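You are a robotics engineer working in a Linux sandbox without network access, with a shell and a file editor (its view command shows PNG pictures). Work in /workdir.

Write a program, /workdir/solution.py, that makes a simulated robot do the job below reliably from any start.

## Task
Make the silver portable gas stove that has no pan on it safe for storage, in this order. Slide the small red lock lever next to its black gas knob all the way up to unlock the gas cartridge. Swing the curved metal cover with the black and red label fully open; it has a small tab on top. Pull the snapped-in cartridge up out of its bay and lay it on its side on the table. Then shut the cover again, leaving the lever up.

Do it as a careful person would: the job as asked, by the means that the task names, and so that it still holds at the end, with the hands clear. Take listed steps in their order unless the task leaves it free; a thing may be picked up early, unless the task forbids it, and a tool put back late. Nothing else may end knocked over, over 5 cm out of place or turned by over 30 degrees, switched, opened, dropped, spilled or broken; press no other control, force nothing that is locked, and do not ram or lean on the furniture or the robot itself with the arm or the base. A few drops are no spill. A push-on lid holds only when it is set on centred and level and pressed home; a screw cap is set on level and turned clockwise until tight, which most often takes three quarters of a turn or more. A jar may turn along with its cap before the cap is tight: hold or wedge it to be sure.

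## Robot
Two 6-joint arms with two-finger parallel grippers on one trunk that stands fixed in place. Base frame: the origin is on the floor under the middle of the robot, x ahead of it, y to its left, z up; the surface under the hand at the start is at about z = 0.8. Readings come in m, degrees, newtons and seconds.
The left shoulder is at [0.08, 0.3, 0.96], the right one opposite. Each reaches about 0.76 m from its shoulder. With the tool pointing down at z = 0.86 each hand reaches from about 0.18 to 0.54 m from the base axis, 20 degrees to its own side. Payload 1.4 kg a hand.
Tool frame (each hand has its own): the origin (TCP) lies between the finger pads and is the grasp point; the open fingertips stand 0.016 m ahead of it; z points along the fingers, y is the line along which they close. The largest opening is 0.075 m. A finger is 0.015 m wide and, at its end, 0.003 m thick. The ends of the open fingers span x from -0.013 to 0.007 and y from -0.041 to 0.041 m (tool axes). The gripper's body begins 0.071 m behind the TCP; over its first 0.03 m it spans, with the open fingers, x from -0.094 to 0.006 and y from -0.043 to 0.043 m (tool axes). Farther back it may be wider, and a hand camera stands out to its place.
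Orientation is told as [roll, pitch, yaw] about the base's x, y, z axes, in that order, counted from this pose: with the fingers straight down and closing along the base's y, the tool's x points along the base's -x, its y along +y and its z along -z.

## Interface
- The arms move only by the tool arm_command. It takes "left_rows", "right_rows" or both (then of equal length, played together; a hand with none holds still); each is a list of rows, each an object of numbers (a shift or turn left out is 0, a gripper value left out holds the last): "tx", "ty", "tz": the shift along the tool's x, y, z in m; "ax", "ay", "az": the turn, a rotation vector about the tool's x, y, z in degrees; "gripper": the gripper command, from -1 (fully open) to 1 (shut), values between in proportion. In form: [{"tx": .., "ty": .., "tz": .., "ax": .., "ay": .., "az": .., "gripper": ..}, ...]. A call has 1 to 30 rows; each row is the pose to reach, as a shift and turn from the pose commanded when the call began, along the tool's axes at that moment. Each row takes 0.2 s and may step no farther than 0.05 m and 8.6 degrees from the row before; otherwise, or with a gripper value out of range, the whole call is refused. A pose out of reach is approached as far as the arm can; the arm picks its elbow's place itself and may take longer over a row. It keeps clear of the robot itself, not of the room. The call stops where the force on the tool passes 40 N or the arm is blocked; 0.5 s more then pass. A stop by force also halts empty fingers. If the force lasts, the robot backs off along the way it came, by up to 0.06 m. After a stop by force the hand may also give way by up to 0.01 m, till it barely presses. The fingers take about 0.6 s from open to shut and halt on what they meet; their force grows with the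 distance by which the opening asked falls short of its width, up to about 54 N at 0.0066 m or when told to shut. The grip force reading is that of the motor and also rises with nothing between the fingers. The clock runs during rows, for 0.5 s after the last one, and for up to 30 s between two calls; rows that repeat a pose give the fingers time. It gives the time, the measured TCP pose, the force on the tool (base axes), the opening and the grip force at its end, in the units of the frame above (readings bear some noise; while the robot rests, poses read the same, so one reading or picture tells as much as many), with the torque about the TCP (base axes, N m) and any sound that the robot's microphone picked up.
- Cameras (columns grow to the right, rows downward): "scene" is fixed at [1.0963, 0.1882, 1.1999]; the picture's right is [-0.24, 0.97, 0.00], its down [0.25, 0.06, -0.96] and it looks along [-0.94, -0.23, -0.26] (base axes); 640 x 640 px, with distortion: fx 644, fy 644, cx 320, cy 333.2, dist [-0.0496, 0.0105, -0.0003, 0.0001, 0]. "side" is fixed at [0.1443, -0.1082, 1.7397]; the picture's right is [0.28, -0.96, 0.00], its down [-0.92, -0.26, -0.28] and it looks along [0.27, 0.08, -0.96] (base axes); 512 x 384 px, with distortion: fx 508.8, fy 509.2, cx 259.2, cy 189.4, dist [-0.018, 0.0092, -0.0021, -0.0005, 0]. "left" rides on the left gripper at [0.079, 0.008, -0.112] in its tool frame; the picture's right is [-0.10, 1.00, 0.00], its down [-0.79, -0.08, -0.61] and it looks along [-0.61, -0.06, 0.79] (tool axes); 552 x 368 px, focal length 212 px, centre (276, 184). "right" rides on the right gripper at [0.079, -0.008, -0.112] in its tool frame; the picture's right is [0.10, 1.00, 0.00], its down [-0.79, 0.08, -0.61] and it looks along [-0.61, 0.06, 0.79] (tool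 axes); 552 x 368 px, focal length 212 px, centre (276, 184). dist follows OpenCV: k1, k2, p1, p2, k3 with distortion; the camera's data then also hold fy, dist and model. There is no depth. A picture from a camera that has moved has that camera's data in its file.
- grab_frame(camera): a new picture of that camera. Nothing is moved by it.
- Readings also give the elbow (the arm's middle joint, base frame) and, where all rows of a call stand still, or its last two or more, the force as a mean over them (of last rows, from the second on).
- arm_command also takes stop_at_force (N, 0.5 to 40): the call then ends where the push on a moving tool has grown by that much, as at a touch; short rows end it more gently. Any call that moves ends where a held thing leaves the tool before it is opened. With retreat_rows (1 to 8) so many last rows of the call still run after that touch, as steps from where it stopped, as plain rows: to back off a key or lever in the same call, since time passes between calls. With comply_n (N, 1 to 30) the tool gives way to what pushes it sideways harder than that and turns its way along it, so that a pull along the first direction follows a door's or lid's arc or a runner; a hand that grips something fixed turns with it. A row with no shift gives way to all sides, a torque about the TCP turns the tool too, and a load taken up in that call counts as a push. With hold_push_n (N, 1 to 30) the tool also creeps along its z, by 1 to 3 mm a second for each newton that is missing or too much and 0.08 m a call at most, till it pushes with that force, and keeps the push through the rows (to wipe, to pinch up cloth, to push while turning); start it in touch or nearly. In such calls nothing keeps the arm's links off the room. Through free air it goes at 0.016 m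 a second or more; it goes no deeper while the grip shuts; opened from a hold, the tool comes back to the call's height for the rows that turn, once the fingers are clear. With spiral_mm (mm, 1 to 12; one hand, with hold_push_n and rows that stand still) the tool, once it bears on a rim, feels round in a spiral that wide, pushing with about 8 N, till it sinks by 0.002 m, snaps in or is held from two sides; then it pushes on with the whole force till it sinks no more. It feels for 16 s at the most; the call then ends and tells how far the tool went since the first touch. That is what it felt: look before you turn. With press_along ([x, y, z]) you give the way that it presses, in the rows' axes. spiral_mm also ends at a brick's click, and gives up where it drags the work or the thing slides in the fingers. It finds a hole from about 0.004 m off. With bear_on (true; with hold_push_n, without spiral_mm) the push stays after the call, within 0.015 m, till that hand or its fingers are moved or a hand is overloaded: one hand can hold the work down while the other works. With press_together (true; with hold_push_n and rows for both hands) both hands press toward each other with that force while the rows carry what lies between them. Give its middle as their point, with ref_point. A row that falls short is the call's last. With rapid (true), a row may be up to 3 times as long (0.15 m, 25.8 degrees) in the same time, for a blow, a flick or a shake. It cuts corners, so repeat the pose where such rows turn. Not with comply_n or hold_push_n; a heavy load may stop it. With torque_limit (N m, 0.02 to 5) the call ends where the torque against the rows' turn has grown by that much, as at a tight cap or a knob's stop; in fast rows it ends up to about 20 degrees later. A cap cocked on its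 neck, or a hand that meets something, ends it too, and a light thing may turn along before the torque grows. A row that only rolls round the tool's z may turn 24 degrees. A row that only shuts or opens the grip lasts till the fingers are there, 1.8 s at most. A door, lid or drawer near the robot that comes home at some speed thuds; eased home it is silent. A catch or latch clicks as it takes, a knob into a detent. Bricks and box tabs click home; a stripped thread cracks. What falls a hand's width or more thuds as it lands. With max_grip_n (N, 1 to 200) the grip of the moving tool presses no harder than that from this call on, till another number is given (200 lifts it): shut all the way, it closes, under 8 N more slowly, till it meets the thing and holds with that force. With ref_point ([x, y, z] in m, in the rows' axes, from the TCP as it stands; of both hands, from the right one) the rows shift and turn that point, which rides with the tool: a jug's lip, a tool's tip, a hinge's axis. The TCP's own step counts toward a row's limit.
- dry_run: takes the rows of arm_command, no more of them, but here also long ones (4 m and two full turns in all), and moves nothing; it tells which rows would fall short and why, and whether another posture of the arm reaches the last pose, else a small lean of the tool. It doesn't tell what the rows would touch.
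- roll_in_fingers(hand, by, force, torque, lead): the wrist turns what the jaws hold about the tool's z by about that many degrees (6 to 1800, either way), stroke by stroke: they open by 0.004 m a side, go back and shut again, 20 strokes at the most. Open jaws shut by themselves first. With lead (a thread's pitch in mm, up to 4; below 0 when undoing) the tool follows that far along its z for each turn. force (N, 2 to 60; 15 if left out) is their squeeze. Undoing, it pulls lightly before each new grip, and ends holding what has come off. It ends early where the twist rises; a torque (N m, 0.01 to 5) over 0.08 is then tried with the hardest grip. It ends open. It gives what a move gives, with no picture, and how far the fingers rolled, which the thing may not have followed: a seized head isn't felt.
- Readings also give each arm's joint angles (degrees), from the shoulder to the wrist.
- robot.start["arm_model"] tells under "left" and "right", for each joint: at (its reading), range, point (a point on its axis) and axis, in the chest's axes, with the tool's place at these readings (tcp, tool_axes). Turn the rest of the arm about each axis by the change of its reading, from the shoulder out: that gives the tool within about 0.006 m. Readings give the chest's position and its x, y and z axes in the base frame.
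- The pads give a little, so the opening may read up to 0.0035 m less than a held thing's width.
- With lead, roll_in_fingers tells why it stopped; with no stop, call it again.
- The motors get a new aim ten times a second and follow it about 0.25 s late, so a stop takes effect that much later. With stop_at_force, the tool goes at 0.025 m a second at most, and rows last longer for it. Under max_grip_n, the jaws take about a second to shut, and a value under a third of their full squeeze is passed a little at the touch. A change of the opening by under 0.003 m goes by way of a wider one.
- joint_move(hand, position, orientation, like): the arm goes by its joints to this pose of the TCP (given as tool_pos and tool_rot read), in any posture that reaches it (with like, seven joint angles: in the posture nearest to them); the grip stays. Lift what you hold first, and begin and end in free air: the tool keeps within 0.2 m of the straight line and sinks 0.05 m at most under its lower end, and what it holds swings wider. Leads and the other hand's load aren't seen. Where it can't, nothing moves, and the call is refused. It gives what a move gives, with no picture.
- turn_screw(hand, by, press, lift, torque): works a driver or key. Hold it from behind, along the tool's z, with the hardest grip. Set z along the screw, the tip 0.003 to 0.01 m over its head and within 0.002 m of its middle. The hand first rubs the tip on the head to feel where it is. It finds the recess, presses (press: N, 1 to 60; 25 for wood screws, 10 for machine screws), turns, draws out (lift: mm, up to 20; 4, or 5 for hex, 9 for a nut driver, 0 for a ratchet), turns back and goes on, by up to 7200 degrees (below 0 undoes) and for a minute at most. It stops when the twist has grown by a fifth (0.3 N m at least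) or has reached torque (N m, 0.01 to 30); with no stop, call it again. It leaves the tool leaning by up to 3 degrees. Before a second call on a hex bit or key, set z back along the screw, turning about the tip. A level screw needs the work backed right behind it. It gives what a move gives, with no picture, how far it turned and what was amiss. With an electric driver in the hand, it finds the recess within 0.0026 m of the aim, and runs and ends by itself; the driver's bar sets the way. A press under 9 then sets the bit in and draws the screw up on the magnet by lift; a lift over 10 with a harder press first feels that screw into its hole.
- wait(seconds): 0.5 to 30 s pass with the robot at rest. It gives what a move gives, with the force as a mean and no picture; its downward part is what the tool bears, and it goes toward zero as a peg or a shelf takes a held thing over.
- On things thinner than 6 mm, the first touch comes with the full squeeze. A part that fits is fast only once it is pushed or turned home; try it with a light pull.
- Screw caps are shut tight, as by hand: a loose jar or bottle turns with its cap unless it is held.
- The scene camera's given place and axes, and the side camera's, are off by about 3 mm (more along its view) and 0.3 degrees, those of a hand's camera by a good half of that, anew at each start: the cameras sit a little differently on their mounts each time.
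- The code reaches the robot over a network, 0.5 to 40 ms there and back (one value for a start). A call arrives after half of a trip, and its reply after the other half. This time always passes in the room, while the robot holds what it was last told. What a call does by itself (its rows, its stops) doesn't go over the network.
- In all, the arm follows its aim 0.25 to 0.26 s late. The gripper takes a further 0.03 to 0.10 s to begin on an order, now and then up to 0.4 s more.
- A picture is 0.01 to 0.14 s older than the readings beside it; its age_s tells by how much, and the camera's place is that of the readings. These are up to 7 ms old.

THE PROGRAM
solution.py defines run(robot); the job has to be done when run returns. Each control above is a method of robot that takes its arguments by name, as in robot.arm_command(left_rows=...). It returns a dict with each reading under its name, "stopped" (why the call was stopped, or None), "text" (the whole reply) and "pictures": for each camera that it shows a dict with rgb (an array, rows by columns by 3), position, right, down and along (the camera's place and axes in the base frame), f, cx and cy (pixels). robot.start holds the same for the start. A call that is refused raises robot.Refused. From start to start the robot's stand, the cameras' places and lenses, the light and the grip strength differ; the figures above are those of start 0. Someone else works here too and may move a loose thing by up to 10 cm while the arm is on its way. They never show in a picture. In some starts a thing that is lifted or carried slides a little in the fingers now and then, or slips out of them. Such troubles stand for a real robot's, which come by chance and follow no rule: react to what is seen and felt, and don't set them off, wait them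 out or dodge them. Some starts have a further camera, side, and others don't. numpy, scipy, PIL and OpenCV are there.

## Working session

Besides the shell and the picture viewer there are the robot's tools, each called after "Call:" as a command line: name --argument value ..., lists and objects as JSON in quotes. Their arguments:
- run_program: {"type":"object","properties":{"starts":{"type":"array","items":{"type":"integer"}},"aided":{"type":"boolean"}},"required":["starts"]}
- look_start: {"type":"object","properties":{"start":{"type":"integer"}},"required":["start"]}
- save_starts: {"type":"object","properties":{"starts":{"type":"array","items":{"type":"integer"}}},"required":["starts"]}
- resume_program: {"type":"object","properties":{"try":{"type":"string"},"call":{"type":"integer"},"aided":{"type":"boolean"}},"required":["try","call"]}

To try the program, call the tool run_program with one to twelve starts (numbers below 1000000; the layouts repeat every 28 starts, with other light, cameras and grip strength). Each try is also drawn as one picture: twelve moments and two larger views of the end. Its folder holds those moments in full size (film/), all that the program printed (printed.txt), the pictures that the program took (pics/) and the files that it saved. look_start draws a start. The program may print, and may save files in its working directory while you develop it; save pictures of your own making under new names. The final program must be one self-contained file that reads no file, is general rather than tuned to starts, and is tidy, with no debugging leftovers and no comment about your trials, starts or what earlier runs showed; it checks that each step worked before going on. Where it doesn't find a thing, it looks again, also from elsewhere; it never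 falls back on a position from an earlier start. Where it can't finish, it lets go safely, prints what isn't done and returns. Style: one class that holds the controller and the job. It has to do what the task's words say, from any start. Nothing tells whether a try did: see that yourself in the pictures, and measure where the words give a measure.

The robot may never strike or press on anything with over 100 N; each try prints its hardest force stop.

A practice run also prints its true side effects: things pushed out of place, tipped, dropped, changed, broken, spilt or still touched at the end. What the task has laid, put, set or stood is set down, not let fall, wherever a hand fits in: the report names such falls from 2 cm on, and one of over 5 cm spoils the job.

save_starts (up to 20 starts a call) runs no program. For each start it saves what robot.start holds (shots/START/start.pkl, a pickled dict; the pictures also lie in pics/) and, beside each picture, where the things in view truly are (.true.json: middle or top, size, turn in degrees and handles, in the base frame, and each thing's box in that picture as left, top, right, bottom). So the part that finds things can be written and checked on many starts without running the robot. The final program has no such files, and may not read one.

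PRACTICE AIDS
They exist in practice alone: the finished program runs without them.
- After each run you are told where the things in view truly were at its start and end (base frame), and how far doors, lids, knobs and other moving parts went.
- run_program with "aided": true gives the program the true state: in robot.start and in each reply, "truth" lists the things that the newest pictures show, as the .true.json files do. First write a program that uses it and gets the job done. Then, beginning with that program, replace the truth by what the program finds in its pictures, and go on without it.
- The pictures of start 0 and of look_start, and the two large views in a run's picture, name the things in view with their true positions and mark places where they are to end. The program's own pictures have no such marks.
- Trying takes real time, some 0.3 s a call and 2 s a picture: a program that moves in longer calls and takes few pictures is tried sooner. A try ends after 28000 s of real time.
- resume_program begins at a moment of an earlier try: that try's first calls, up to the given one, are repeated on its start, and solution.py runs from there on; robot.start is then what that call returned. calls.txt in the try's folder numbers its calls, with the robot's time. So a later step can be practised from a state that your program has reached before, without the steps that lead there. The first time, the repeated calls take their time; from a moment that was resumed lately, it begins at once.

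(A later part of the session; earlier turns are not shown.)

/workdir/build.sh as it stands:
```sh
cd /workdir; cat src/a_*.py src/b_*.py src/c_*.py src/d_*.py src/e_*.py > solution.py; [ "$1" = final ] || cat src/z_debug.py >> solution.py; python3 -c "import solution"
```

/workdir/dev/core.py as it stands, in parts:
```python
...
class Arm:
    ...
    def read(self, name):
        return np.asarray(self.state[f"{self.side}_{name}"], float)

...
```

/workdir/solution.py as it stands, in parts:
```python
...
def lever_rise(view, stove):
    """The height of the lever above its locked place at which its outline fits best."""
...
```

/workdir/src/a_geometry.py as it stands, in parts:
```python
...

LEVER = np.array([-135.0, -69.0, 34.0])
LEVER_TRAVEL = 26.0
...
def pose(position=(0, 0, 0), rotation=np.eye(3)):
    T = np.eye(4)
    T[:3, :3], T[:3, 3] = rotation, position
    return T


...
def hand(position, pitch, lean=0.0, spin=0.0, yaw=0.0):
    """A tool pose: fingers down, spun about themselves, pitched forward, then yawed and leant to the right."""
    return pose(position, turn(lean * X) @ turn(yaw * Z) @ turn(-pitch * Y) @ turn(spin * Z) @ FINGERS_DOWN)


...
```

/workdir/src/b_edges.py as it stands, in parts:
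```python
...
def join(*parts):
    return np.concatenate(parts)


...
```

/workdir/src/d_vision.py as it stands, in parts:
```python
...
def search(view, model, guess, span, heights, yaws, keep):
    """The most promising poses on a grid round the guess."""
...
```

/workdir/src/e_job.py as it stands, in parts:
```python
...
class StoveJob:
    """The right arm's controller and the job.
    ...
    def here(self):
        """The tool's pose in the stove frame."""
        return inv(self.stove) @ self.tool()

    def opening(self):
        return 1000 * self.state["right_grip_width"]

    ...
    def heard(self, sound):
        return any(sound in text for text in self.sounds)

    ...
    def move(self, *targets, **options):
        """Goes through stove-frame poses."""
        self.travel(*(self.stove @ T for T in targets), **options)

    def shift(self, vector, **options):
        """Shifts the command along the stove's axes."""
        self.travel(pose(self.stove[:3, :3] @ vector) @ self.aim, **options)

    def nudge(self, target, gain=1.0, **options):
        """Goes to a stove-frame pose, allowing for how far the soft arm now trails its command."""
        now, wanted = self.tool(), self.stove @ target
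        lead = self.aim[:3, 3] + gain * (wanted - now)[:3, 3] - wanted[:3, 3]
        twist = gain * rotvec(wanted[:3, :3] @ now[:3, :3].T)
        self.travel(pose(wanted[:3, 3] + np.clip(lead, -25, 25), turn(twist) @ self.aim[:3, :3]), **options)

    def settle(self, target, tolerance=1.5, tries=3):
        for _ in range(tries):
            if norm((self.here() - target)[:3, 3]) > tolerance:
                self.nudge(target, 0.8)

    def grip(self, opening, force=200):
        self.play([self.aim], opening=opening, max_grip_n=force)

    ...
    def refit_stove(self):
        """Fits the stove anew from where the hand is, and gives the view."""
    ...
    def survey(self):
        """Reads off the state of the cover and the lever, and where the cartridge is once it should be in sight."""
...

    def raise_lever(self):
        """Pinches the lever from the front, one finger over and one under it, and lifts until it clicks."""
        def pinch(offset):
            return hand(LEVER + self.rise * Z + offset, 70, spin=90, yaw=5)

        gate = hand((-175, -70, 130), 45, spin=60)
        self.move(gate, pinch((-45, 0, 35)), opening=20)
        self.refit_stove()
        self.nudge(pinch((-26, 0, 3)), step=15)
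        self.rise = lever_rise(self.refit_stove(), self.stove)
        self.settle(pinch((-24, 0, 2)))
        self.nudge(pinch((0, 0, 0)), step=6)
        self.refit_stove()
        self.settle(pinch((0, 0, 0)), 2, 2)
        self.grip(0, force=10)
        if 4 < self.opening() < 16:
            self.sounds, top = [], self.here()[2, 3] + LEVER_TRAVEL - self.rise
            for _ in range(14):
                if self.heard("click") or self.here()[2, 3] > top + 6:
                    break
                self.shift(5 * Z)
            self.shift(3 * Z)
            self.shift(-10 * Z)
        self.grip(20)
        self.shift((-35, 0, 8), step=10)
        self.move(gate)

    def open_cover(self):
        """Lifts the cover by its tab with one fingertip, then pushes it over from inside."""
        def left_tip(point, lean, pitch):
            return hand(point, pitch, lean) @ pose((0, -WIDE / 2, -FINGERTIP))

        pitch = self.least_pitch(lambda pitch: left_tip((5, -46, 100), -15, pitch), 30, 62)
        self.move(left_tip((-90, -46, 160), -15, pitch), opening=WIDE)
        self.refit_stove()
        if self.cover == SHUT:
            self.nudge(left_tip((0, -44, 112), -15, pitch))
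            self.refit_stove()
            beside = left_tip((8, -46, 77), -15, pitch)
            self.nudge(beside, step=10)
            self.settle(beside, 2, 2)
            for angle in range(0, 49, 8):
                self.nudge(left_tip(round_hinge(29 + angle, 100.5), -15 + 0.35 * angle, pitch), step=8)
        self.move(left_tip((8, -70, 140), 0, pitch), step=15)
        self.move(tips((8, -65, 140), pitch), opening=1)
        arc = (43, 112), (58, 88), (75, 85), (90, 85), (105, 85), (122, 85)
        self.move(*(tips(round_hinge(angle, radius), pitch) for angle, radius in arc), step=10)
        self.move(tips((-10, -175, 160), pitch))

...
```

Call:
run_program --starts '[561,565,569,572,112001,840012,560,573,576,7023,56015,420027]'

```text
start 561: the program ran to its end; ended at 109 s after 89 calls; force stops 0; side effects: none; picture: runs/036_start561/film.png
truly, at the start (base frame, m): spare gas stove lock lever middle [0.476, -0.017, 0.832], slid to 0.026 (shut 0.0, open 0.026); spare gas stove cartridge lid middle [0.606, -0.06, 0.873], turned to -0.0 degrees (shut 0.0, open 105.0); spare gas stove middle [0.6, 0.052, 0.849], turned -90.0 degrees; spare gas stove gas knob middle [0.477, -0.054, 0.847], turned to -0.0 degrees (shut 0.0, open -150.0); gas cartridge middle [0.61, -0.049, 0.852], turned -90.0 degrees
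truly, at the end (base frame, m): spare gas stove lock lever middle [0.471, -0.014, 0.858], slid to 0.0001 (shut 0.0, open 0.026); spare gas stove cartridge lid middle [0.6, -0.06, 0.873], turned to -0.0 degrees (shut 0.0, open 105.0); spare gas stove middle [0.597, 0.052, 0.849], turned -91.0 degrees; spare gas stove gas knob middle [0.471, -0.051, 0.847], turned to -0.0 degrees (shut 0.0, open -150.0); gas cartridge middle [0.605, -0.27, 0.833], turned -90.0 degrees
truly, parts that move: spare gas stove lock lever slides from 0 (shut) to 26 (open) mm: 26 at the start, -0 to 26 on the way, 0.1 at the end; spare gas stove cartridge lid turns from 0 (shut) to 105 (open) degrees: -0 at the start, -0 to 105 on the way, -0 at the end; spare gas stove gas knob turns from 0 (shut) to -150 (open) degrees: -0 at the start, -0 to -0 on the way, -0 at the end
Done: lever up, cartridge on the table, cover shut.

start 565: the program ran to its end; ended at 132 s after 107 calls; force stops 0; side effects: none; picture: runs/036_start565/film.png
truly, at the start (base frame, m): spare gas stove lock lever middle [0.476, -0.017, 0.832], slid to 0.026 (shut 0.0, open 0.026); spare gas stove cartridge lid middle [0.606, -0.06, 0.873], turned to -0.0 degrees (shut 0.0, open 105.0); spare gas stove middle [0.6, 0.052, 0.849], turned -90.0 degrees; spare gas stove gas knob middle [0.477, -0.054, 0.847], turned to -0.0 degrees (shut 0.0, open -150.0); gas cartridge middle [0.61, -0.049, 0.852], turned -90.0 degrees
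truly, at the end (base frame, m): spare gas stove lock lever middle [0.491, -0.017, 0.858], slid to 0.0001 (shut 0.0, open 0.026); spare gas stove cartridge lid middle [0.622, -0.057, 0.873], turned to -0.0 degrees (shut 0.0, open 105.0); spare gas stove middle [0.614, 0.055, 0.849], turned -89.0 degrees; spare gas stove gas knob middle [0.493, -0.054, 0.847], turned to -0.0 degrees (shut 0.0, open -150.0); gas cartridge middle [0.656, -0.27, 0.833], turned -87.0 degrees
truly, parts that move: spare gas stove lock lever slides from 0 (shut) to 26 (open) mm: 26 at the start, -0 to 26 on the way, 0.1 at the end; spare gas stove cartridge lid turns from 0 (shut) to 105 (open) degrees: -0 at the start, -0 to 105 on the way, -0 at the end; spare gas stove gas knob turns from 0 (shut) to -150 (open) degrees: -0 at the start, -0 to -0 on the way, -0 at the end
Done: lever up, cartridge on the table, cover shut.

start 569: the program ran to its end; ended at 114 s after 95 calls; force stops 0; side effects: none; picture: runs/036_start569/film.png
truly, at the start (base frame, m): spare gas stove lock lever middle [0.476, -0.017, 0.832], slid to 0.026 (shut 0.0, open 0.026); spare gas stove cartridge lid middle [0.606, -0.06, 0.873], turned to -0.0 degrees (shut 0.0, open 105.0); spare gas stove middle [0.6, 0.052, 0.849], turned -90.0 degrees; spare gas stove gas knob middle [0.477, -0.054, 0.847], turned to -0.0 degrees (shut 0.0, open -150.0); gas cartridge middle [0.61, -0.049, 0.852], turned -90.0 degrees
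truly, at the end (base frame, m): spare gas stove lock lever middle [0.474, -0.014, 0.858], slid to 0.0003 (shut 0.0, open 0.026); spare gas stove cartridge lid middle [0.604, -0.059, 0.873], turned to -0.0 degrees (shut 0.0, open 105.0); spare gas stove middle [0.599, 0.054, 0.849], turned -91.0 degrees; spare gas stove gas knob middle [0.474, -0.051, 0.847], turned to -0.0 degrees (shut 0.0, open -150.0); gas cartridge middle [0.606, -0.279, 0.833], turned -91.0 degrees
truly, parts that move: spare gas stove lock lever slides from 0 (shut) to 26 (open) mm: 26 at the start, -0 to 26 on the way, 0.3 at the end; spare gas stove cartridge lid turns from 0 (shut) to 105 (open) degrees: -0 at the start, -0 to 105 on the way, -0 at the end; spare gas stove gas knob turns from 0 (shut) to -150 (open) degrees: -0 at the start, -0 to -0 on the way, -0 at the end
Done: lever up, cartridge on the table, cover shut.

start 572: the program ran to its end; ended at 111 s after 89 calls; force stops 0; side effects: none; picture: runs/036_start572/film.png
truly, at the start (base frame, m): spare gas stove lock lever middle [0.476, -0.017, 0.832], slid to 0.026 (shut 0.0, open 0.026); spare gas stove cartridge lid middle [0.606, -0.06, 0.873], turned to -0.0 degrees (shut 0.0, open 105.0); spare gas stove middle [0.6, 0.052, 0.849], turned -90.0 degrees; spare gas stove gas knob middle [0.477, -0.054, 0.847], turned to -0.0 degrees (shut 0.0, open -150.0); gas cartridge middle [0.61, -0.049, 0.852], turned -90.0 degrees
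truly, at the end (base frame, m): spare gas stove lock lever middle [0.473, -0.014, 0.858], slid to 0.0 (shut 0.0, open 0.026); spare gas stove cartridge lid middle [0.603, -0.06, 0.873], turned to -0.0 degrees (shut 0.0, open 105.0); spare gas stove middle [0.598, 0.053, 0.849], turned -91.0 degrees; spare gas stove gas knob middle [0.474, -0.051, 0.847], turned to -0.0 degrees (shut 0.0, open -150.0); gas cartridge middle [0.611, -0.295, 0.833], turned -90.0 degrees
truly, parts that move: spare gas stove lock lever slides from 0 (shut) to 26 (open) mm: 26 at the start, -0 to 26 on the way, 0 at the end; spare gas stove cartridge lid turns from 0 (shut) to 105 (open) degrees: -0 at the start, -0 to 105 on the way, -0 at the end; spare gas stove gas knob turns from 0 (shut) to -150 (open) degrees: -0 at the start, -0 to -0 on the way, -0 at the end
Done: lever up, cartridge on the table, cover shut.

start 112001: the program ran to its end; ended at 109 s after 90 calls; force stops 0; side effects: none; picture: runs/036_start112001/film.png
truly, at the start (base frame, m): spare gas stove lock lever middle [0.476, -0.017, 0.832], slid to 0.026 (shut 0.0, open 0.026); spare gas stove cartridge lid middle [0.606, -0.06, 0.873], turned to -0.0 degrees (shut 0.0, open 105.0); spare gas stove middle [0.6, 0.052, 0.849], turned -90.0 degrees; spare gas stove gas knob middle [0.477, -0.054, 0.847], turned to -0.0 degrees (shut 0.0, open -150.0); gas cartridge middle [0.61, -0.049, 0.852], turned -90.0 degrees
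truly, at the end (base frame, m): spare gas stove lock lever middle [0.472, -0.015, 0.858], slid to 0.0002 (shut 0.0, open 0.026); spare gas stove cartridge lid middle [0.602, -0.061, 0.873], turned to -0.0 degrees (shut 0.0, open 105.0); spare gas stove middle [0.598, 0.052, 0.849], turned -91.0 degrees; spare gas stove gas knob middle [0.472, -0.052, 0.847], turned to -0.0 degrees (shut 0.0, open -150.0); gas cartridge middle [0.616, -0.272, 0.833], turned -89.0 degrees
truly, parts that move: spare gas stove lock lever slides from 0 (shut) to 26 (open) mm: 26 at the start, -0 to 26 on the way, 0.2 at the end; spare gas stove cartridge lid turns from 0 (shut) to 105 (open) degrees: -0 at the start, -0 to 105 on the way, -0 at the end; spare gas stove gas knob turns from 0 (shut) to -150 (open) degrees: -0 at the start, -0 to -0 on the way, -0 at the end
Done: lever up, cartridge on the table, cover shut.

start 840012: the program ran to its end; ended at 114 s after 93 calls; force stops 0; side effects: none; picture: runs/036_start840012/film.png
truly, at the start (base frame, m): spare gas stove lock lever middle [0.476, -0.017, 0.832], slid to 0.026 (shut 0.0, open 0.026); spare gas stove cartridge lid middle [0.606, -0.06, 0.873], turned to -0.0 degrees (shut 0.0, open 105.0); spare gas stove middle [0.6, 0.052, 0.849], turned -90.0 degrees; spare gas stove gas knob middle [0.477, -0.054, 0.847], turned to -0.0 degrees (shut 0.0, open -150.0); gas cartridge middle [0.61, -0.049, 0.852], turned -90.0 degrees
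truly, at the end (base frame, m): spare gas stove lock lever middle [0.474, -0.014, 0.858], slid to 0.0003 (shut 0.0, open 0.026); spare gas stove cartridge lid middle [0.603, -0.059, 0.873], turned to -0.0 degrees (shut 0.0, open 105.0); spare gas stove middle [0.599, 0.053, 0.849], turned -91.0 degrees; spare gas stove gas knob middle [0.474, -0.051, 0.847], turned to -0.0 degrees (shut 0.0, open -150.0); gas cartridge middle [0.598, -0.278, 0.833], turned -90.0 degrees
truly, parts that move: spare gas stove lock lever slides from 0 (shut) to 26 (open) mm: 26 at the start, -0 to 26 on the way, 0.3 at the end; spare gas stove cartridge lid turns from 0 (shut) to 105 (open) degrees: -0 at the start, -0 to 105 on the way, -0 at the end; spare gas stove gas knob turns from 0 (shut) to -150 (open) degrees: -0 at the start, -0 to -0 on the way, -0 at the end
Done: lever up, cartridge on the table, cover shut.

start 560: the program ran to its end; ended at 110 s after 90 calls; force stops 0; side effects: none; picture: runs/036_start560/film.png
truly, at the start (base frame, m): spare gas stove lock lever middle [0.376, -0.067, 0.832], slid to 0.026 (shut 0.0, open 0.026); spare gas stove cartridge lid middle [0.506, -0.11, 0.873], turned to -0.0 degrees (shut 0.0, open 105.0); spare gas stove middle [0.5, 0.002, 0.849], turned -90.0 degrees; spare gas stove gas knob middle [0.377, -0.104, 0.847], turned to -0.0 degrees (shut 0.0, open -150.0); gas cartridge middle [0.51, -0.099, 0.852], turned -90.0 degrees; tea towel middle [0.75, 0.468, 0.803], its own corners [[0.934, 0.385, 0.801], [0.932, 0.389, 0.803], [0.926, 0.387, 0.804], [0.921, 0.386, 0.806]], 27% lying open; steel bowl middle [0.64, -0.645, 0.83], turned 90.0 degrees
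truly, at the end (base frame, m): spare gas stove lock lever middle [0.376, -0.067, 0.858], slid to 0.0 (shut 0.0, open 0.026); spare gas stove cartridge lid middle [0.506, -0.111, 0.873], turned to -0.0 degrees (shut 0.0, open 105.0); spare gas stove middle [0.5, 0.002, 0.849], turned -90.0 degrees; spare gas stove gas knob middle [0.377, -0.104, 0.847], turned to -0.0 degrees (shut 0.0, open -150.0); gas cartridge middle [0.484, -0.323, 0.833], turned -90.0 degrees; tea towel middle [0.75, 0.468, 0.803], its own corners [[0.934, 0.385, 0.801], [0.932, 0.389, 0.803], [0.926, 0.387, 0.804], [0.921, 0.386, 0.806]], 27% lying open
truly, parts that move: spare gas stove lock lever slides from 0 (shut) to 26 (open) mm: 26 at the start, -0 to 26 on the way, 0 at the end; spare gas stove cartridge lid turns from 0 (shut) to 105 (open) degrees: -0 at the start, -0 to 105 on the way, -0 at the end; spare gas stove gas knob turns from 0 (shut) to -150 (open) degrees: -0 at the start, -0 to -0 on the way, -0 at the end
Done: lever up, cartridge on the table, cover shut.

start 573: the program ran to its end; ended at 115 s after 96 calls; force stops 0; side effects: none; picture: runs/036_start573/film.png
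truly, at the start (base frame, m): spare gas stove lock lever middle [0.376, -0.017, 0.832], slid to 0.026 (shut 0.0, open 0.026); spare gas stove cartridge lid middle [0.506, -0.06, 0.873], turned to -0.0 degrees (shut 0.0, open 105.0); spare gas stove middle [0.5, 0.052, 0.849], turned -90.0 degrees; spare gas stove gas knob middle [0.377, -0.054, 0.847], turned to -0.0 degrees (shut 0.0, open -150.0); gas cartridge middle [0.51, -0.049, 0.852], turned -90.0 degrees; steel bowl middle [0.64, -0.595, 0.83], turned 90.0 degrees; tea towel middle [0.75, 0.518, 0.803], its own corners [[0.934, 0.435, 0.801], [0.932, 0.439, 0.803], [0.926, 0.437, 0.804], [0.921, 0.436, 0.806]], 27% lying open
truly, at the end (base frame, m): spare gas stove lock lever middle [0.379, -0.019, 0.858], slid to 0.0 (shut 0.0, open 0.026); spare gas stove cartridge lid middle [0.509, -0.061, 0.873], turned to -0.0 degrees (shut 0.0, open 105.0); spare gas stove middle [0.502, 0.051, 0.849], turned -89.0 degrees; spare gas stove gas knob middle [0.38, -0.056, 0.847], turned to -0.0 degrees (shut 0.0, open -150.0); gas cartridge middle [0.485, -0.273, 0.833], turned -89.0 degrees; tea towel middle [0.75, 0.518, 0.803], its own corners [[0.934, 0.435, 0.801], [0.932, 0.439, 0.803], [0.926, 0.437, 0.804], [0.921, 0.436, 0.806]], 27% lying open
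truly, parts that move: spare gas stove lock lever slides from 0 (shut) to 26 (open) mm: 26 at the start, -0 to 26 on the way, 0 at the end; spare gas stove cartridge lid turns from 0 (shut) to 105 (open) degrees: -0 at the start, -0 to 105 on the way, -0 at the end; spare gas stove gas knob turns from 0 (shut) to -150 (open) degrees: -0 at the start, -0 to -0 on the way, -0 at the end
Done: lever up, cartridge on the table, cover shut.

start 576: the program ran to its end; ended at 112 s after 90 calls; force stops 0; side effects: none; picture: runs/036_start576/film.png
truly, at the start (base frame, m): spare gas stove lock lever middle [0.426, -0.017, 0.832], slid to 0.026 (shut 0.0, open 0.026); spare gas stove cartridge lid middle [0.556, -0.06, 0.873], turned to -0.0 degrees (shut 0.0, open 105.0); spare gas stove middle [0.55, 0.052, 0.849], turned -90.0 degrees; spare gas stove gas knob middle [0.427, -0.054, 0.847], turned to -0.0 degrees (shut 0.0, open -150.0); gas cartridge middle [0.56, -0.049, 0.852], turned -90.0 degrees; steel bowl middle [0.69, -0.595, 0.83], turned 90.0 degrees
truly, at the end (base frame, m): spare gas stove lock lever middle [0.424, -0.016, 0.858], slid to 0.0003 (shut 0.0, open 0.026); spare gas stove cartridge lid middle [0.554, -0.061, 0.873], turned to -0.0 degrees (shut 0.0, open 105.0); spare gas stove middle [0.549, 0.052, 0.849], turned -91.0 degrees; spare gas stove gas knob middle [0.424, -0.053, 0.847], turned to -0.0 degrees (shut 0.0, open -150.0); gas cartridge middle [0.532, -0.271, 0.833], turned -90.0 degrees
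truly, parts that move: spare gas stove lock lever slides from 0 (shut) to 26 (open) mm: 26 at the start, -0 to 26 on the way, 0.3 at the end; spare gas stove cartridge lid turns from 0 (shut) to 105 (open) degrees: -0 at the start, -0 to 105 on the way, -0 at the end; spare gas stove gas knob turns from 0 (shut) to -150 (open) degrees: -0 at the start, -0 to -0 on the way, -0 at the end
Done: lever up, cartridge on the table, cover shut.

start 7023: the program ran to its end; ended at 134 s after 110 calls; force stops 0; side effects: none; picture: runs/036_start7023/film.png
truly, at the start (base frame, m): spare gas stove lock lever middle [0.426, -0.017, 0.832], slid to 0.026 (shut 0.0, open 0.026); spare gas stove cartridge lid middle [0.556, -0.06, 0.873], turned to -0.0 degrees (shut 0.0, open 105.0); spare gas stove middle [0.55, 0.052, 0.849], turned -90.0 degrees; spare gas stove gas knob middle [0.427, -0.054, 0.847], turned to -0.0 degrees (shut 0.0, open -150.0); gas cartridge middle [0.56, -0.049, 0.852], turned -90.0 degrees; steel bowl middle [0.69, -0.595, 0.83], turned 90.0 degrees
truly, at the end (base frame, m): spare gas stove lock lever middle [0.426, -0.016, 0.858], slid to 0.0001 (shut 0.0, open 0.026); spare gas stove cartridge lid middle [0.555, -0.06, 0.873], turned to -0.0 degrees (shut 0.0, open 105.0); spare gas stove middle [0.55, 0.052, 0.849], turned -90.0 degrees; spare gas stove gas knob middle [0.426, -0.053, 0.847], turned to -0.0 degrees (shut 0.0, open -150.0); gas cartridge middle [0.545, -0.283, 0.833], turned -90.0 degrees
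truly, parts that move: spare gas stove lock lever slides from 0 (shut) to 26 (open) mm: 26 at the start, -0 to 26 on the way, 0.1 at the end; spare gas stove cartridge lid turns from 0 (shut) to 105 (open) degrees: -0 at the start, -0 to 105 on the way, -0 at the end; spare gas stove gas knob turns from 0 (shut) to -150 (open) degrees: -0 at the start, -0 to -0 on the way, -0 at the end
Looking again: stopped in row 2 (right hand): the held thing left the tool; the commanded pose is now the measured one
Done: lever up, cartridge on the table, cover shut.

start 56015: the program ran to its end; ended at 162 s after 132 calls; force stops 0; side effects: none; picture: runs/036_start56015/film.png
truly, at the start (base frame, m): spare gas stove lock lever middle [0.376, -0.017, 0.832], slid to 0.026 (shut 0.0, open 0.026); spare gas stove cartridge lid middle [0.506, -0.06, 0.873], turned to -0.0 degrees (shut 0.0, open 105.0); spare gas stove middle [0.5, 0.052, 0.849], turned -90.0 degrees; spare gas stove gas knob middle [0.377, -0.054, 0.847], turned to -0.0 degrees (shut 0.0, open -150.0); gas cartridge middle [0.51, -0.049, 0.852], turned -90.0 degrees; steel bowl middle [0.64, -0.595, 0.83], turned 90.0 degrees; tea towel middle [0.75, 0.518, 0.803], its own corners [[0.934, 0.435, 0.801], [0.932, 0.439, 0.803], [0.926, 0.437, 0.804], [0.921, 0.436, 0.806]], 27% lying open
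truly, at the end (base frame, m): spare gas stove lock lever middle [0.376, -0.017, 0.858], slid to 0.0001 (shut 0.0, open 0.026); spare gas stove cartridge lid middle [0.506, -0.061, 0.873], turned to -0.0 degrees (shut 0.0, open 105.0); spare gas stove middle [0.5, 0.052, 0.849], turned -90.0 degrees; spare gas stove gas knob middle [0.377, -0.054, 0.847], turned to -0.0 degrees (shut 0.0, open -150.0); gas cartridge middle [0.52, -0.274, 0.832], turned 90.0 degrees; tea towel middle [0.75, 0.518, 0.803], its own corners [[0.934, 0.435, 0.801], [0.932, 0.439, 0.803], [0.926, 0.437, 0.804], [0.921, 0.436, 0.806]], 27% lying open
truly, parts that move: spare gas stove lock lever slides from 0 (shut) to 26 (open) mm: 26 at the start, -0 to 26 on the way, 0.1 at the end; spare gas stove cartridge lid turns from 0 (shut) to 105 (open) degrees: -0 at the start, -0 to 105 on the way, -0 at the end; spare gas stove gas knob turns from 0 (shut) to -150 (open) degrees: -0 at the start, -0 to -0 on the way, -0 at the end
Looking again: stopped in row 4 (right hand): the held thing left the tool; the commanded pose is now the measured one
Looking again: stopped in row 6 (right hand): the held thing left the tool; the commanded pose is now the measured one
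Done: lever up, cartridge on the table, cover shut.

start 420027: the program ran to its end; ended at 114 s after 92 calls; force stops 0; side effects: none; picture: runs/036_start420027/film.png
truly, at the start (base frame, m): spare gas stove lock lever middle [0.426, -0.017, 0.832], slid to 0.026 (shut 0.0, open 0.026); spare gas stove cartridge lid middle [0.556, -0.06, 0.873], turned to -0.0 degrees (shut 0.0, open 105.0); spare gas stove middle [0.55, 0.052, 0.849], turned -90.0 degrees; spare gas stove gas knob middle [0.427, -0.054, 0.847], turned to -0.0 degrees (shut 0.0, open -150.0); gas cartridge middle [0.56, -0.049, 0.852], turned -90.0 degrees; steel bowl middle [0.69, -0.595, 0.83], turned 90.0 degrees
truly, at the end (base frame, m): spare gas stove lock lever middle [0.425, -0.015, 0.858], slid to 0.0001 (shut 0.0, open 0.026); spare gas stove cartridge lid middle [0.555, -0.06, 0.873], turned to -0.0 degrees (shut 0.0, open 105.0); spare gas stove middle [0.55, 0.053, 0.849], turned -90.0 degrees; spare gas stove gas knob middle [0.425, -0.052, 0.847], turned to -0.0 degrees (shut 0.0, open -150.0); gas cartridge middle [0.546, -0.273, 0.833], turned -90.0 degrees
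truly, parts that move: spare gas stove lock lever slides from 0 (shut) to 26 (open) mm: 26 at the start, -0 to 26 on the way, 0.1 at the end; spare gas stove cartridge lid turns from 0 (shut) to 105 (open) degrees: -0 at the start, -0 to 105 on the way, -0 at the end; spare gas stove gas knob turns from 0 (shut) to -150 (open) degrees: -0 at the start, -0 to -0 on the way, -0 at the end
Done: lever up, cartridge on the table, cover shut.
```

```bash
cd /workdir && grep grab_frame runs/036_start565/calls.txt | awk '{printf "%s@%s ",$1,$2}'; python3 - <<'E'
import cv2,glob,numpy as np
P=sorted(glob.glob('runs/036_start565/pics/*_right.png'))[1:];print(len(P))
ims=[]
for i,p in enumerate(P[:16]):
    a=cv2.resize(cv2.imread(p),(390,260),interpolation=cv2.INTER_AREA);a=(255*(a/255.)**.7).astype(np.uint8);cv2.putText(a,str(i),(5,20),0,.7,(0,0,255),2);ims.append(a)
ims+=[0*ims[0]]*(16-len(ims))
cv2.imwrite('view/s565.png',np.vstack([np.hstack(ims[i:i+4]) for i in range(0,16,4)]))
E
```

```text
2@2.8 4@8.4 6@9.9 9@12.6 17@22.5 19@28.3 21@29.8 26@33.8 44@50.9 46@54.8 48@56.5 63@76.3 65@79.9 67@81.6 93@111.1 95@114.6 107@131.8 17
```

View /workdir/view/s565.png

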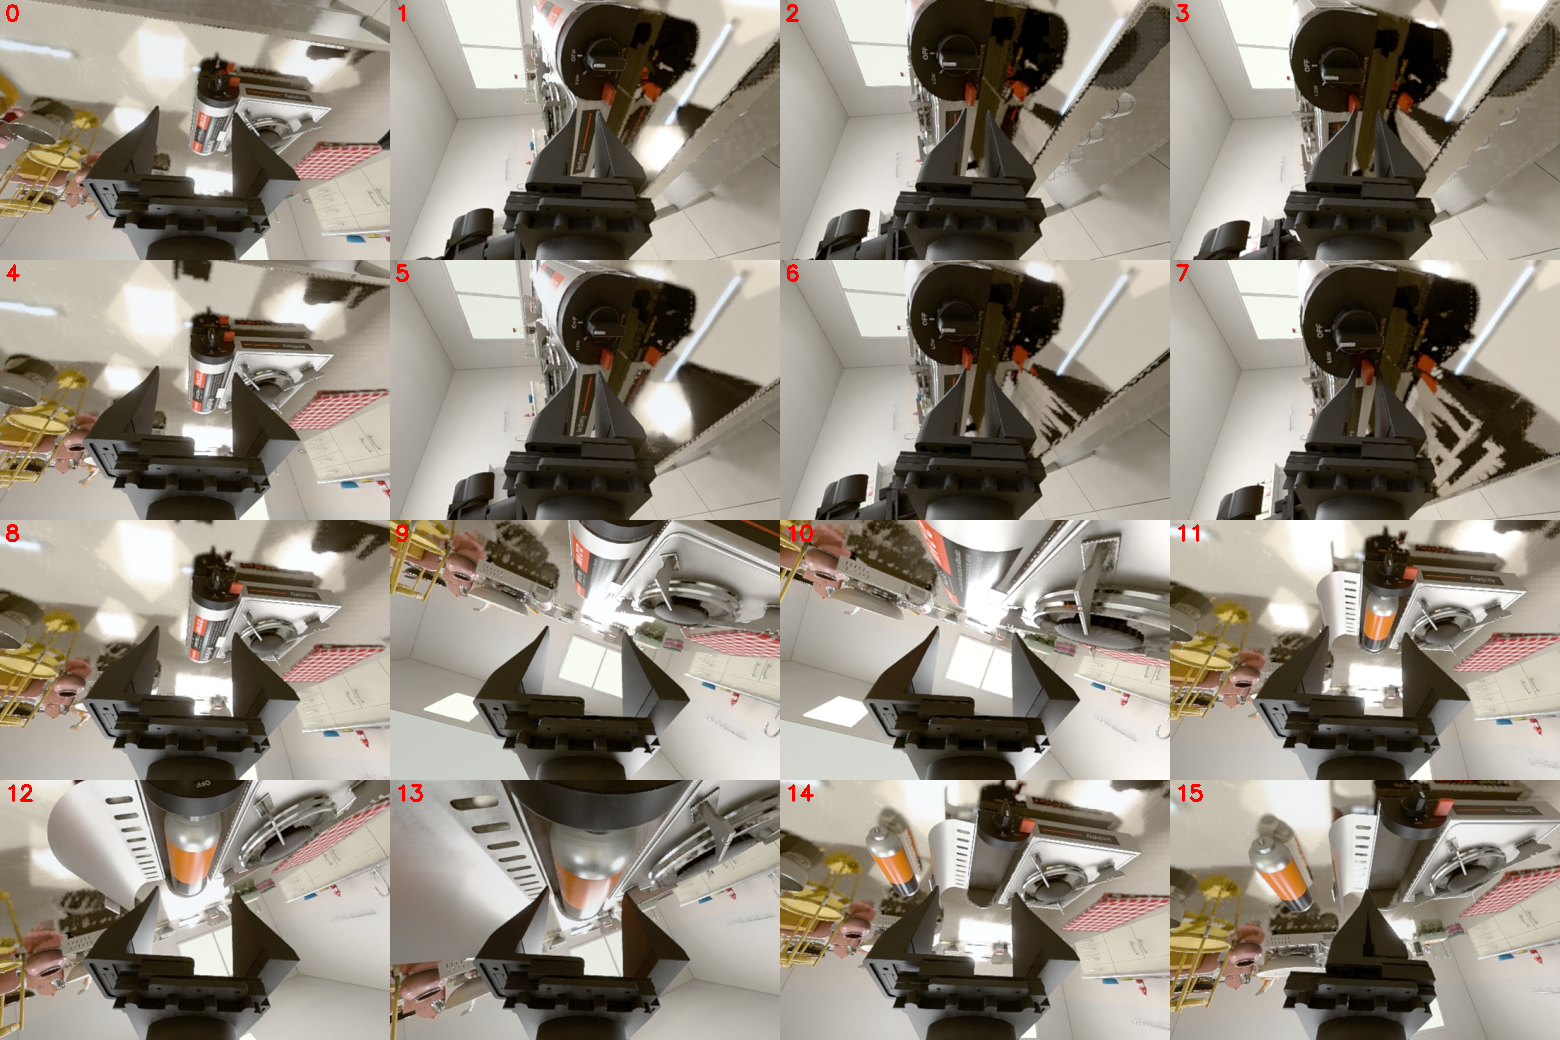

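```bash
cd /workdir && cat runs/036_start565/pics/007_right.json 2>/dev/null | head -c 600; ls runs/036_start565/pics | grep right.json | head -9 | tr '\n' ' '; sh build.sh
```

```text
{"position": [0.3311, -0.0938, 0.8814], "right": [-0.292, -0.0675, -0.954], "down": [-0.6674, 0.7289, 0.1527], "along": [0.6851, 0.6812, -0.2578], "f": 212.5, "cx": 276.0, "cy": 184.0, "age_s": 0.093}000_right.json 002_right.json 005_right.json 007_right.json 010_right.json 020_right.json 023_right.json 025_right.json 031_right.json 
```

Call:
run_program --starts '[565]' --aided true

```text
start 565: the program ran to its end; ended at 155 s after 126 calls; force stops 0; side effects: none; picture: runs/037_start565/film.png
truly, at the start (base frame, m): spare gas stove lock lever middle [0.476, -0.017, 0.832], slid to 0.026 (shut 0.0, open 0.026); spare gas stove cartridge lid middle [0.606, -0.06, 0.873], turned to -0.0 degrees (shut 0.0, open 105.0); spare gas stove middle [0.6, 0.052, 0.849], turned -90.0 degrees; spare gas stove gas knob middle [0.477, -0.054, 0.847], turned to -0.0 degrees (shut 0.0, open -150.0); gas cartridge middle [0.61, -0.049, 0.852], turned -90.0 degrees
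truly, at the end (base frame, m): spare gas stove lock lever middle [0.498, -0.016, 0.858], slid to 0.0001 (shut 0.0, open 0.026); spare gas stove cartridge lid middle [0.629, -0.054, 0.873], turned to -0.0 degrees (shut 0.0, open 105.0); spare gas stove middle [0.619, 0.058, 0.849], turned -88.0 degrees; spare gas stove gas knob middle [0.5, -0.053, 0.847], turned to -0.0 degrees (shut 0.0, open -150.0); gas cartridge middle [0.642, -0.276, 0.833], turned -88.0 degrees
truly, parts that move: spare gas stove lock lever slides from 0 (shut) to 26 (open) mm: 26 at the start, -0 to 26 on the way, 0.1 at the end; spare gas stove cartridge lid turns from 0 (shut) to 105 (open) degrees: -0 at the start, -0 to 105 on the way, -0 at the end; spare gas stove gas knob turns from 0 (shut) to -150 (open) degrees: -0 at the start, -0 to -0 on the way, -0 at the end
Looking again: stopped in row 2 (right hand): the held thing left the tool; the commanded pose is now the measured one
Done: lever up, cartridge on the table, cover shut.
```

```bash
cd /workdir && sh build.sh final; sed -n '1,/== open_cover/p' runs/037_start565/trace.txt | sed "s/ right / /; s/ knob=[^ ]*//; s/ can=.*//" | cut -c1-150 | head -24
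```

```text
#1 t=2.8 n=11 [ 398.7  -91.6 1027.1] F [-7.3, -6.2, -5.1] w 0.0749 q [32, 25, 0, 63, 78, 98, 31]
#2 pic 0 lev=0.026 lid=-0.0 st=[0.6, 0.052, 0.849]
  track 216 0.96 d [0.1 1.  1.3] at [-204.9 -151.1  228.9] rot [ 2.5 -1.9 -0.2]
  track 217 0.96 d [-0.1  1.2  1.4] at [-207.  -150.   230.4] rot [ 2.8 -1.7  0. ]
  survey rise 0.0 cover 0.0 laid False None
== raise_lever
#3 t=8.2 n=16 [-177.2  -68.6   73.6] F [-0.4, 0.1, 3.2] w 0.02 q [58, 37, 0, 122, -41, 139, -66]
#4 pic 1 lev=0.026 lid=-0.0 st=[0.6, 0.052, 0.849]
  track 124 0.96 d [15.4  6.  -0.3] at [-161.7  -62.6   73.3] rot [ 4.  -1.8 -0.5]
#5 t=9.7 n=3 [-164.2  -67.9   38.8] F [-1.5, 0.1, 3.5] w 0.02 q [57, 43, 0, 123, -48, 138, -66]
#6 pic 2 lev=0.026 lid=-0.0 st=[0.6, 0.052, 0.849]
  track 100 0.95 d [-0.7  3.6  0.5] at [-164.9  -64.4   39.3] rot [ 3.8 -2.1 -0.8]
#7 t=10.8 n=1 [-160.4  -68.1   34.5] F [-1.4, 0.8, 2.6] w 0.02 q [56, 44, 0, 123, -50, 138, -66]
#8 t=11.6 n=1 [-159.1  -68.6   35.1] F [-2.0, 1.2, 3.0] w 0.02 q [56, 44, 0, 123, -50, 138, -66]
#9 t=13.1 n=5 [-150.7  -72.2   32.6] F [-15.4, -4.6, 3.9] w 0.02 q [55, 45, 0, 122, -50, 138, -67]
#10 pic 3 lev=0.026 lid=-0.0 st=[0.602, 0.052, 0.849]
  track 88 0.95 d [-4.6  1.8  0.3] at [-155.3  -70.4   32.9] rot [ 3.5 -2.5 -0.4]
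#11 t=14.1 n=1 [-143.2  -72.7   32.3] F [-15.1, -2.6, 7.5] w 0.0197 q [54, 46, 0, 120, -50, 137, -69]
#12 t=14.9 n=1 [-134.4  -72.7   32.6] F [-9.8, -3.8, 2.9] w 0.0197 q [52, 46, 0, 119, -50, 135, -69]
#13 t=16.4 n=1 [-128.3  -69.9   37.6] F [-11.3, -2.9, 4.1] w 0.0002 q [52, 46, 0, 118, -51, 134, -69]
#14 t=17.4 n=1 [-130.2  -71.    28.3] F [-9.2, -2.0, 3.4] w 0.0198 q [52, 47, 0, 118, -50, 134, -69]
#15 t=18.7 n=4 [-150.6  -67.2   33. ] F [2.9, 2.7, -3.2] w 0.0201 q [54, 44, 0, 123, -52, 133, -68]
#16 t=20.4 n=6 [-177.8  -70.8  121.8] F [-2.9, -4.5, -1.9] w 0.0201 q [52, 23, 0, 102, 21, 124, -18]
#17 t=23.0 n=10 [-151.1 -134.9  216.8] F [-8.4, -3.7, -4.0] w 0.0752 q [29, 31, 0, 56, 76, 96, 28]
```

```bash
cd /workdir && cat > t_lev.py <<'E'
import glob,re,sys,numpy as np
np.set_printoptions(precision=1,suppress=True,linewidth=200)
R=[]
for d in sorted(sum((glob.glob(f'runs/{a}_*') for a in sys.argv[1:]),[])):
    try: t=open(d+'/trace.txt').read()
    except OSError: continue
    for seg in t.split('== raise_lever')[1:]:
        L=seg.split('survey')[0].split('\n')
        tr=[i for i,l in enumerate(L) if l.startswith('  track')]
        if len(tr)<3 or '!!' in ''.join(L[:tr[2]+2]): continue
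        P=lambda l:np.array(re.search(r'\[([^\]]*)\] F',l)[1].split(),float)
        at=np.array(re.search(r'at \[([^\]]*)\]',L[tr[2]])[1].split(),float)
        g=next((i for i,l in enumerate(L) if i>tr[2] and re.search(r' w (0\.00\d*|0\.01[0-5]\d*|0\.0|0\.01) ',l)),None)
        if g is None: continue
        pre=P(L[g-1]) if ' F ' in L[g-1] else at
        R.append((d[5:],np.r_[P(L[tr[2]-3]),at,pre,P(L[g])]))
A=np.array([r[1] for r in R]);print(len(A),'before entry | after entry | before grip | after grip')
for q in(0,5,50,95,100): print(q,np.percentile(A,q,axis=0))
for n,a in sorted(R,key=lambda r:r[1][3])[:5]: print(n,a)
E
python3 t_lev.py '02[5-9]' 031 037
```

```text
42 before entry | after entry | before grip | after grip
0 [-160.5  -70.    33.9 -155.3  -73.7   32.1 -137.1  -72.7   32.3 -136.4  -70.1   33.4]
5 [-160.3  -69.7   34.7 -139.1  -73.5   32.4 -136.3  -70.8   32.8 -135.5  -69.8   34. ]
50 [-159.4  -68.9   36.2 -136.3  -70.5   34.2 -135.1  -68.9   34.  -133.9  -68.    35.5]
95 [-158.4  -68.    37.4 -134.4  -66.8   36.3 -133.5  -67.8   35.3 -132.6  -67.1   37.2]
100 [-157.6  -67.    37.6 -133.8  -66.1   37.9 -133.4  -67.5   35.9 -128.3  -67.1   37.6]
037_start565 [-159.1  -68.6   35.1 -155.3  -70.4   32.9 -134.4  -72.7   32.6 -128.3  -69.9   37.6]
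027_start23 [-159.7  -69.9   34.  -139.9  -72.5   37.9 -137.1  -68.3   35.3 -136.   -67.5   35.3]
025_start29 [-160.2  -69.    36.1 -139.1  -66.1   35.4 -135.9  -67.5   35.  -134.9  -67.1   36.4]
025_start20 [-159.6  -68.1   35.4 -138.7  -67.6   36.1 -135.2  -68.5   34.  -135.2  -68.3   33.4]
026_start61 [-159.9  -68.7   35.3 -138.6  -70.4   35.3 -135.1  -70.4   34.  -134.3  -70.1   34.3]
```

```bash
cd /workdir && python3 - <<'E'
def sub(p,old,new):
    s=open(p).read();assert s.count(old)==1,(p,old);open(p,'w').write(s.replace(old,new))
sub('src/a_geometry.py','LEVER = np.array([-135.0, -69.0, 34.0])','LEVER = np.array([-135.0, -69.0, 35.0])')
s=open('src/e_job.py').read()
a=s.index('    def raise_lever');b=s.index('    def open_cover')
s=s[:a]+'''    def raise_lever(self):
        """Pinches the lever from the front, one finger over and one under it, and lifts until it clicks."""
        def pinch(back=0, above=0):
            return hand(LEVER + (self.rise + above) * Z, 70, spin=90, yaw=5) @ pose(-back * Z)

        gate, gap = hand((-175, -70, 130), 45, spin=60), 24
        self.move(gate, pinch(48, 18), opening=gap)
        self.refit_stove()
        self.nudge(pinch(28), step=15)
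        self.rise = lever_rise(self.refit_stove(), self.stove)
        self.settle(pinch(26, -1))
        self.nudge(pinch(), step=6)
        self.refit_stove()
        stopped_short = self.here()[0, 3] < LEVER[0] - 10
        if not stopped_short:
            self.settle(pinch(), 2, 2)
            self.grip(0, force=10)
        if 4 < self.opening() < 16:
            self.sounds, top = [], self.here()[2, 3] + LEVER_TRAVEL - self.rise
            for _ in range(14):
                if self.heard("click") or self.here()[2, 3] > top + 6:
                    break
                self.shift(5 * Z)
            self.shift(3 * Z)
            self.shift(-10 * Z)
        self.grip(gap)
        self.shift((-35, 0, 8), step=10)
        self.move(gate)

'''+s[b:]
open('src/e_job.py','w').write(s)
E
sh build.sh; python3 -c "
from solution import *
for b,a in((48,18),(28,0),(26,-1),(0,0)): print((hand(LEVER+a*Z,70,spin=90,yaw=5)@pose(-b*Z))[:3,3])"
cat >> solution.py <<'E'
StoveJob.work=lambda s:(s.survey(),s.raise_lever(),s.survey())
E
```

```text
[-179.9  -72.9   69.4]
[-161.2  -71.3   44.6]
[-159.3  -71.1   42.9]
[-135.  -69.   35.]
```

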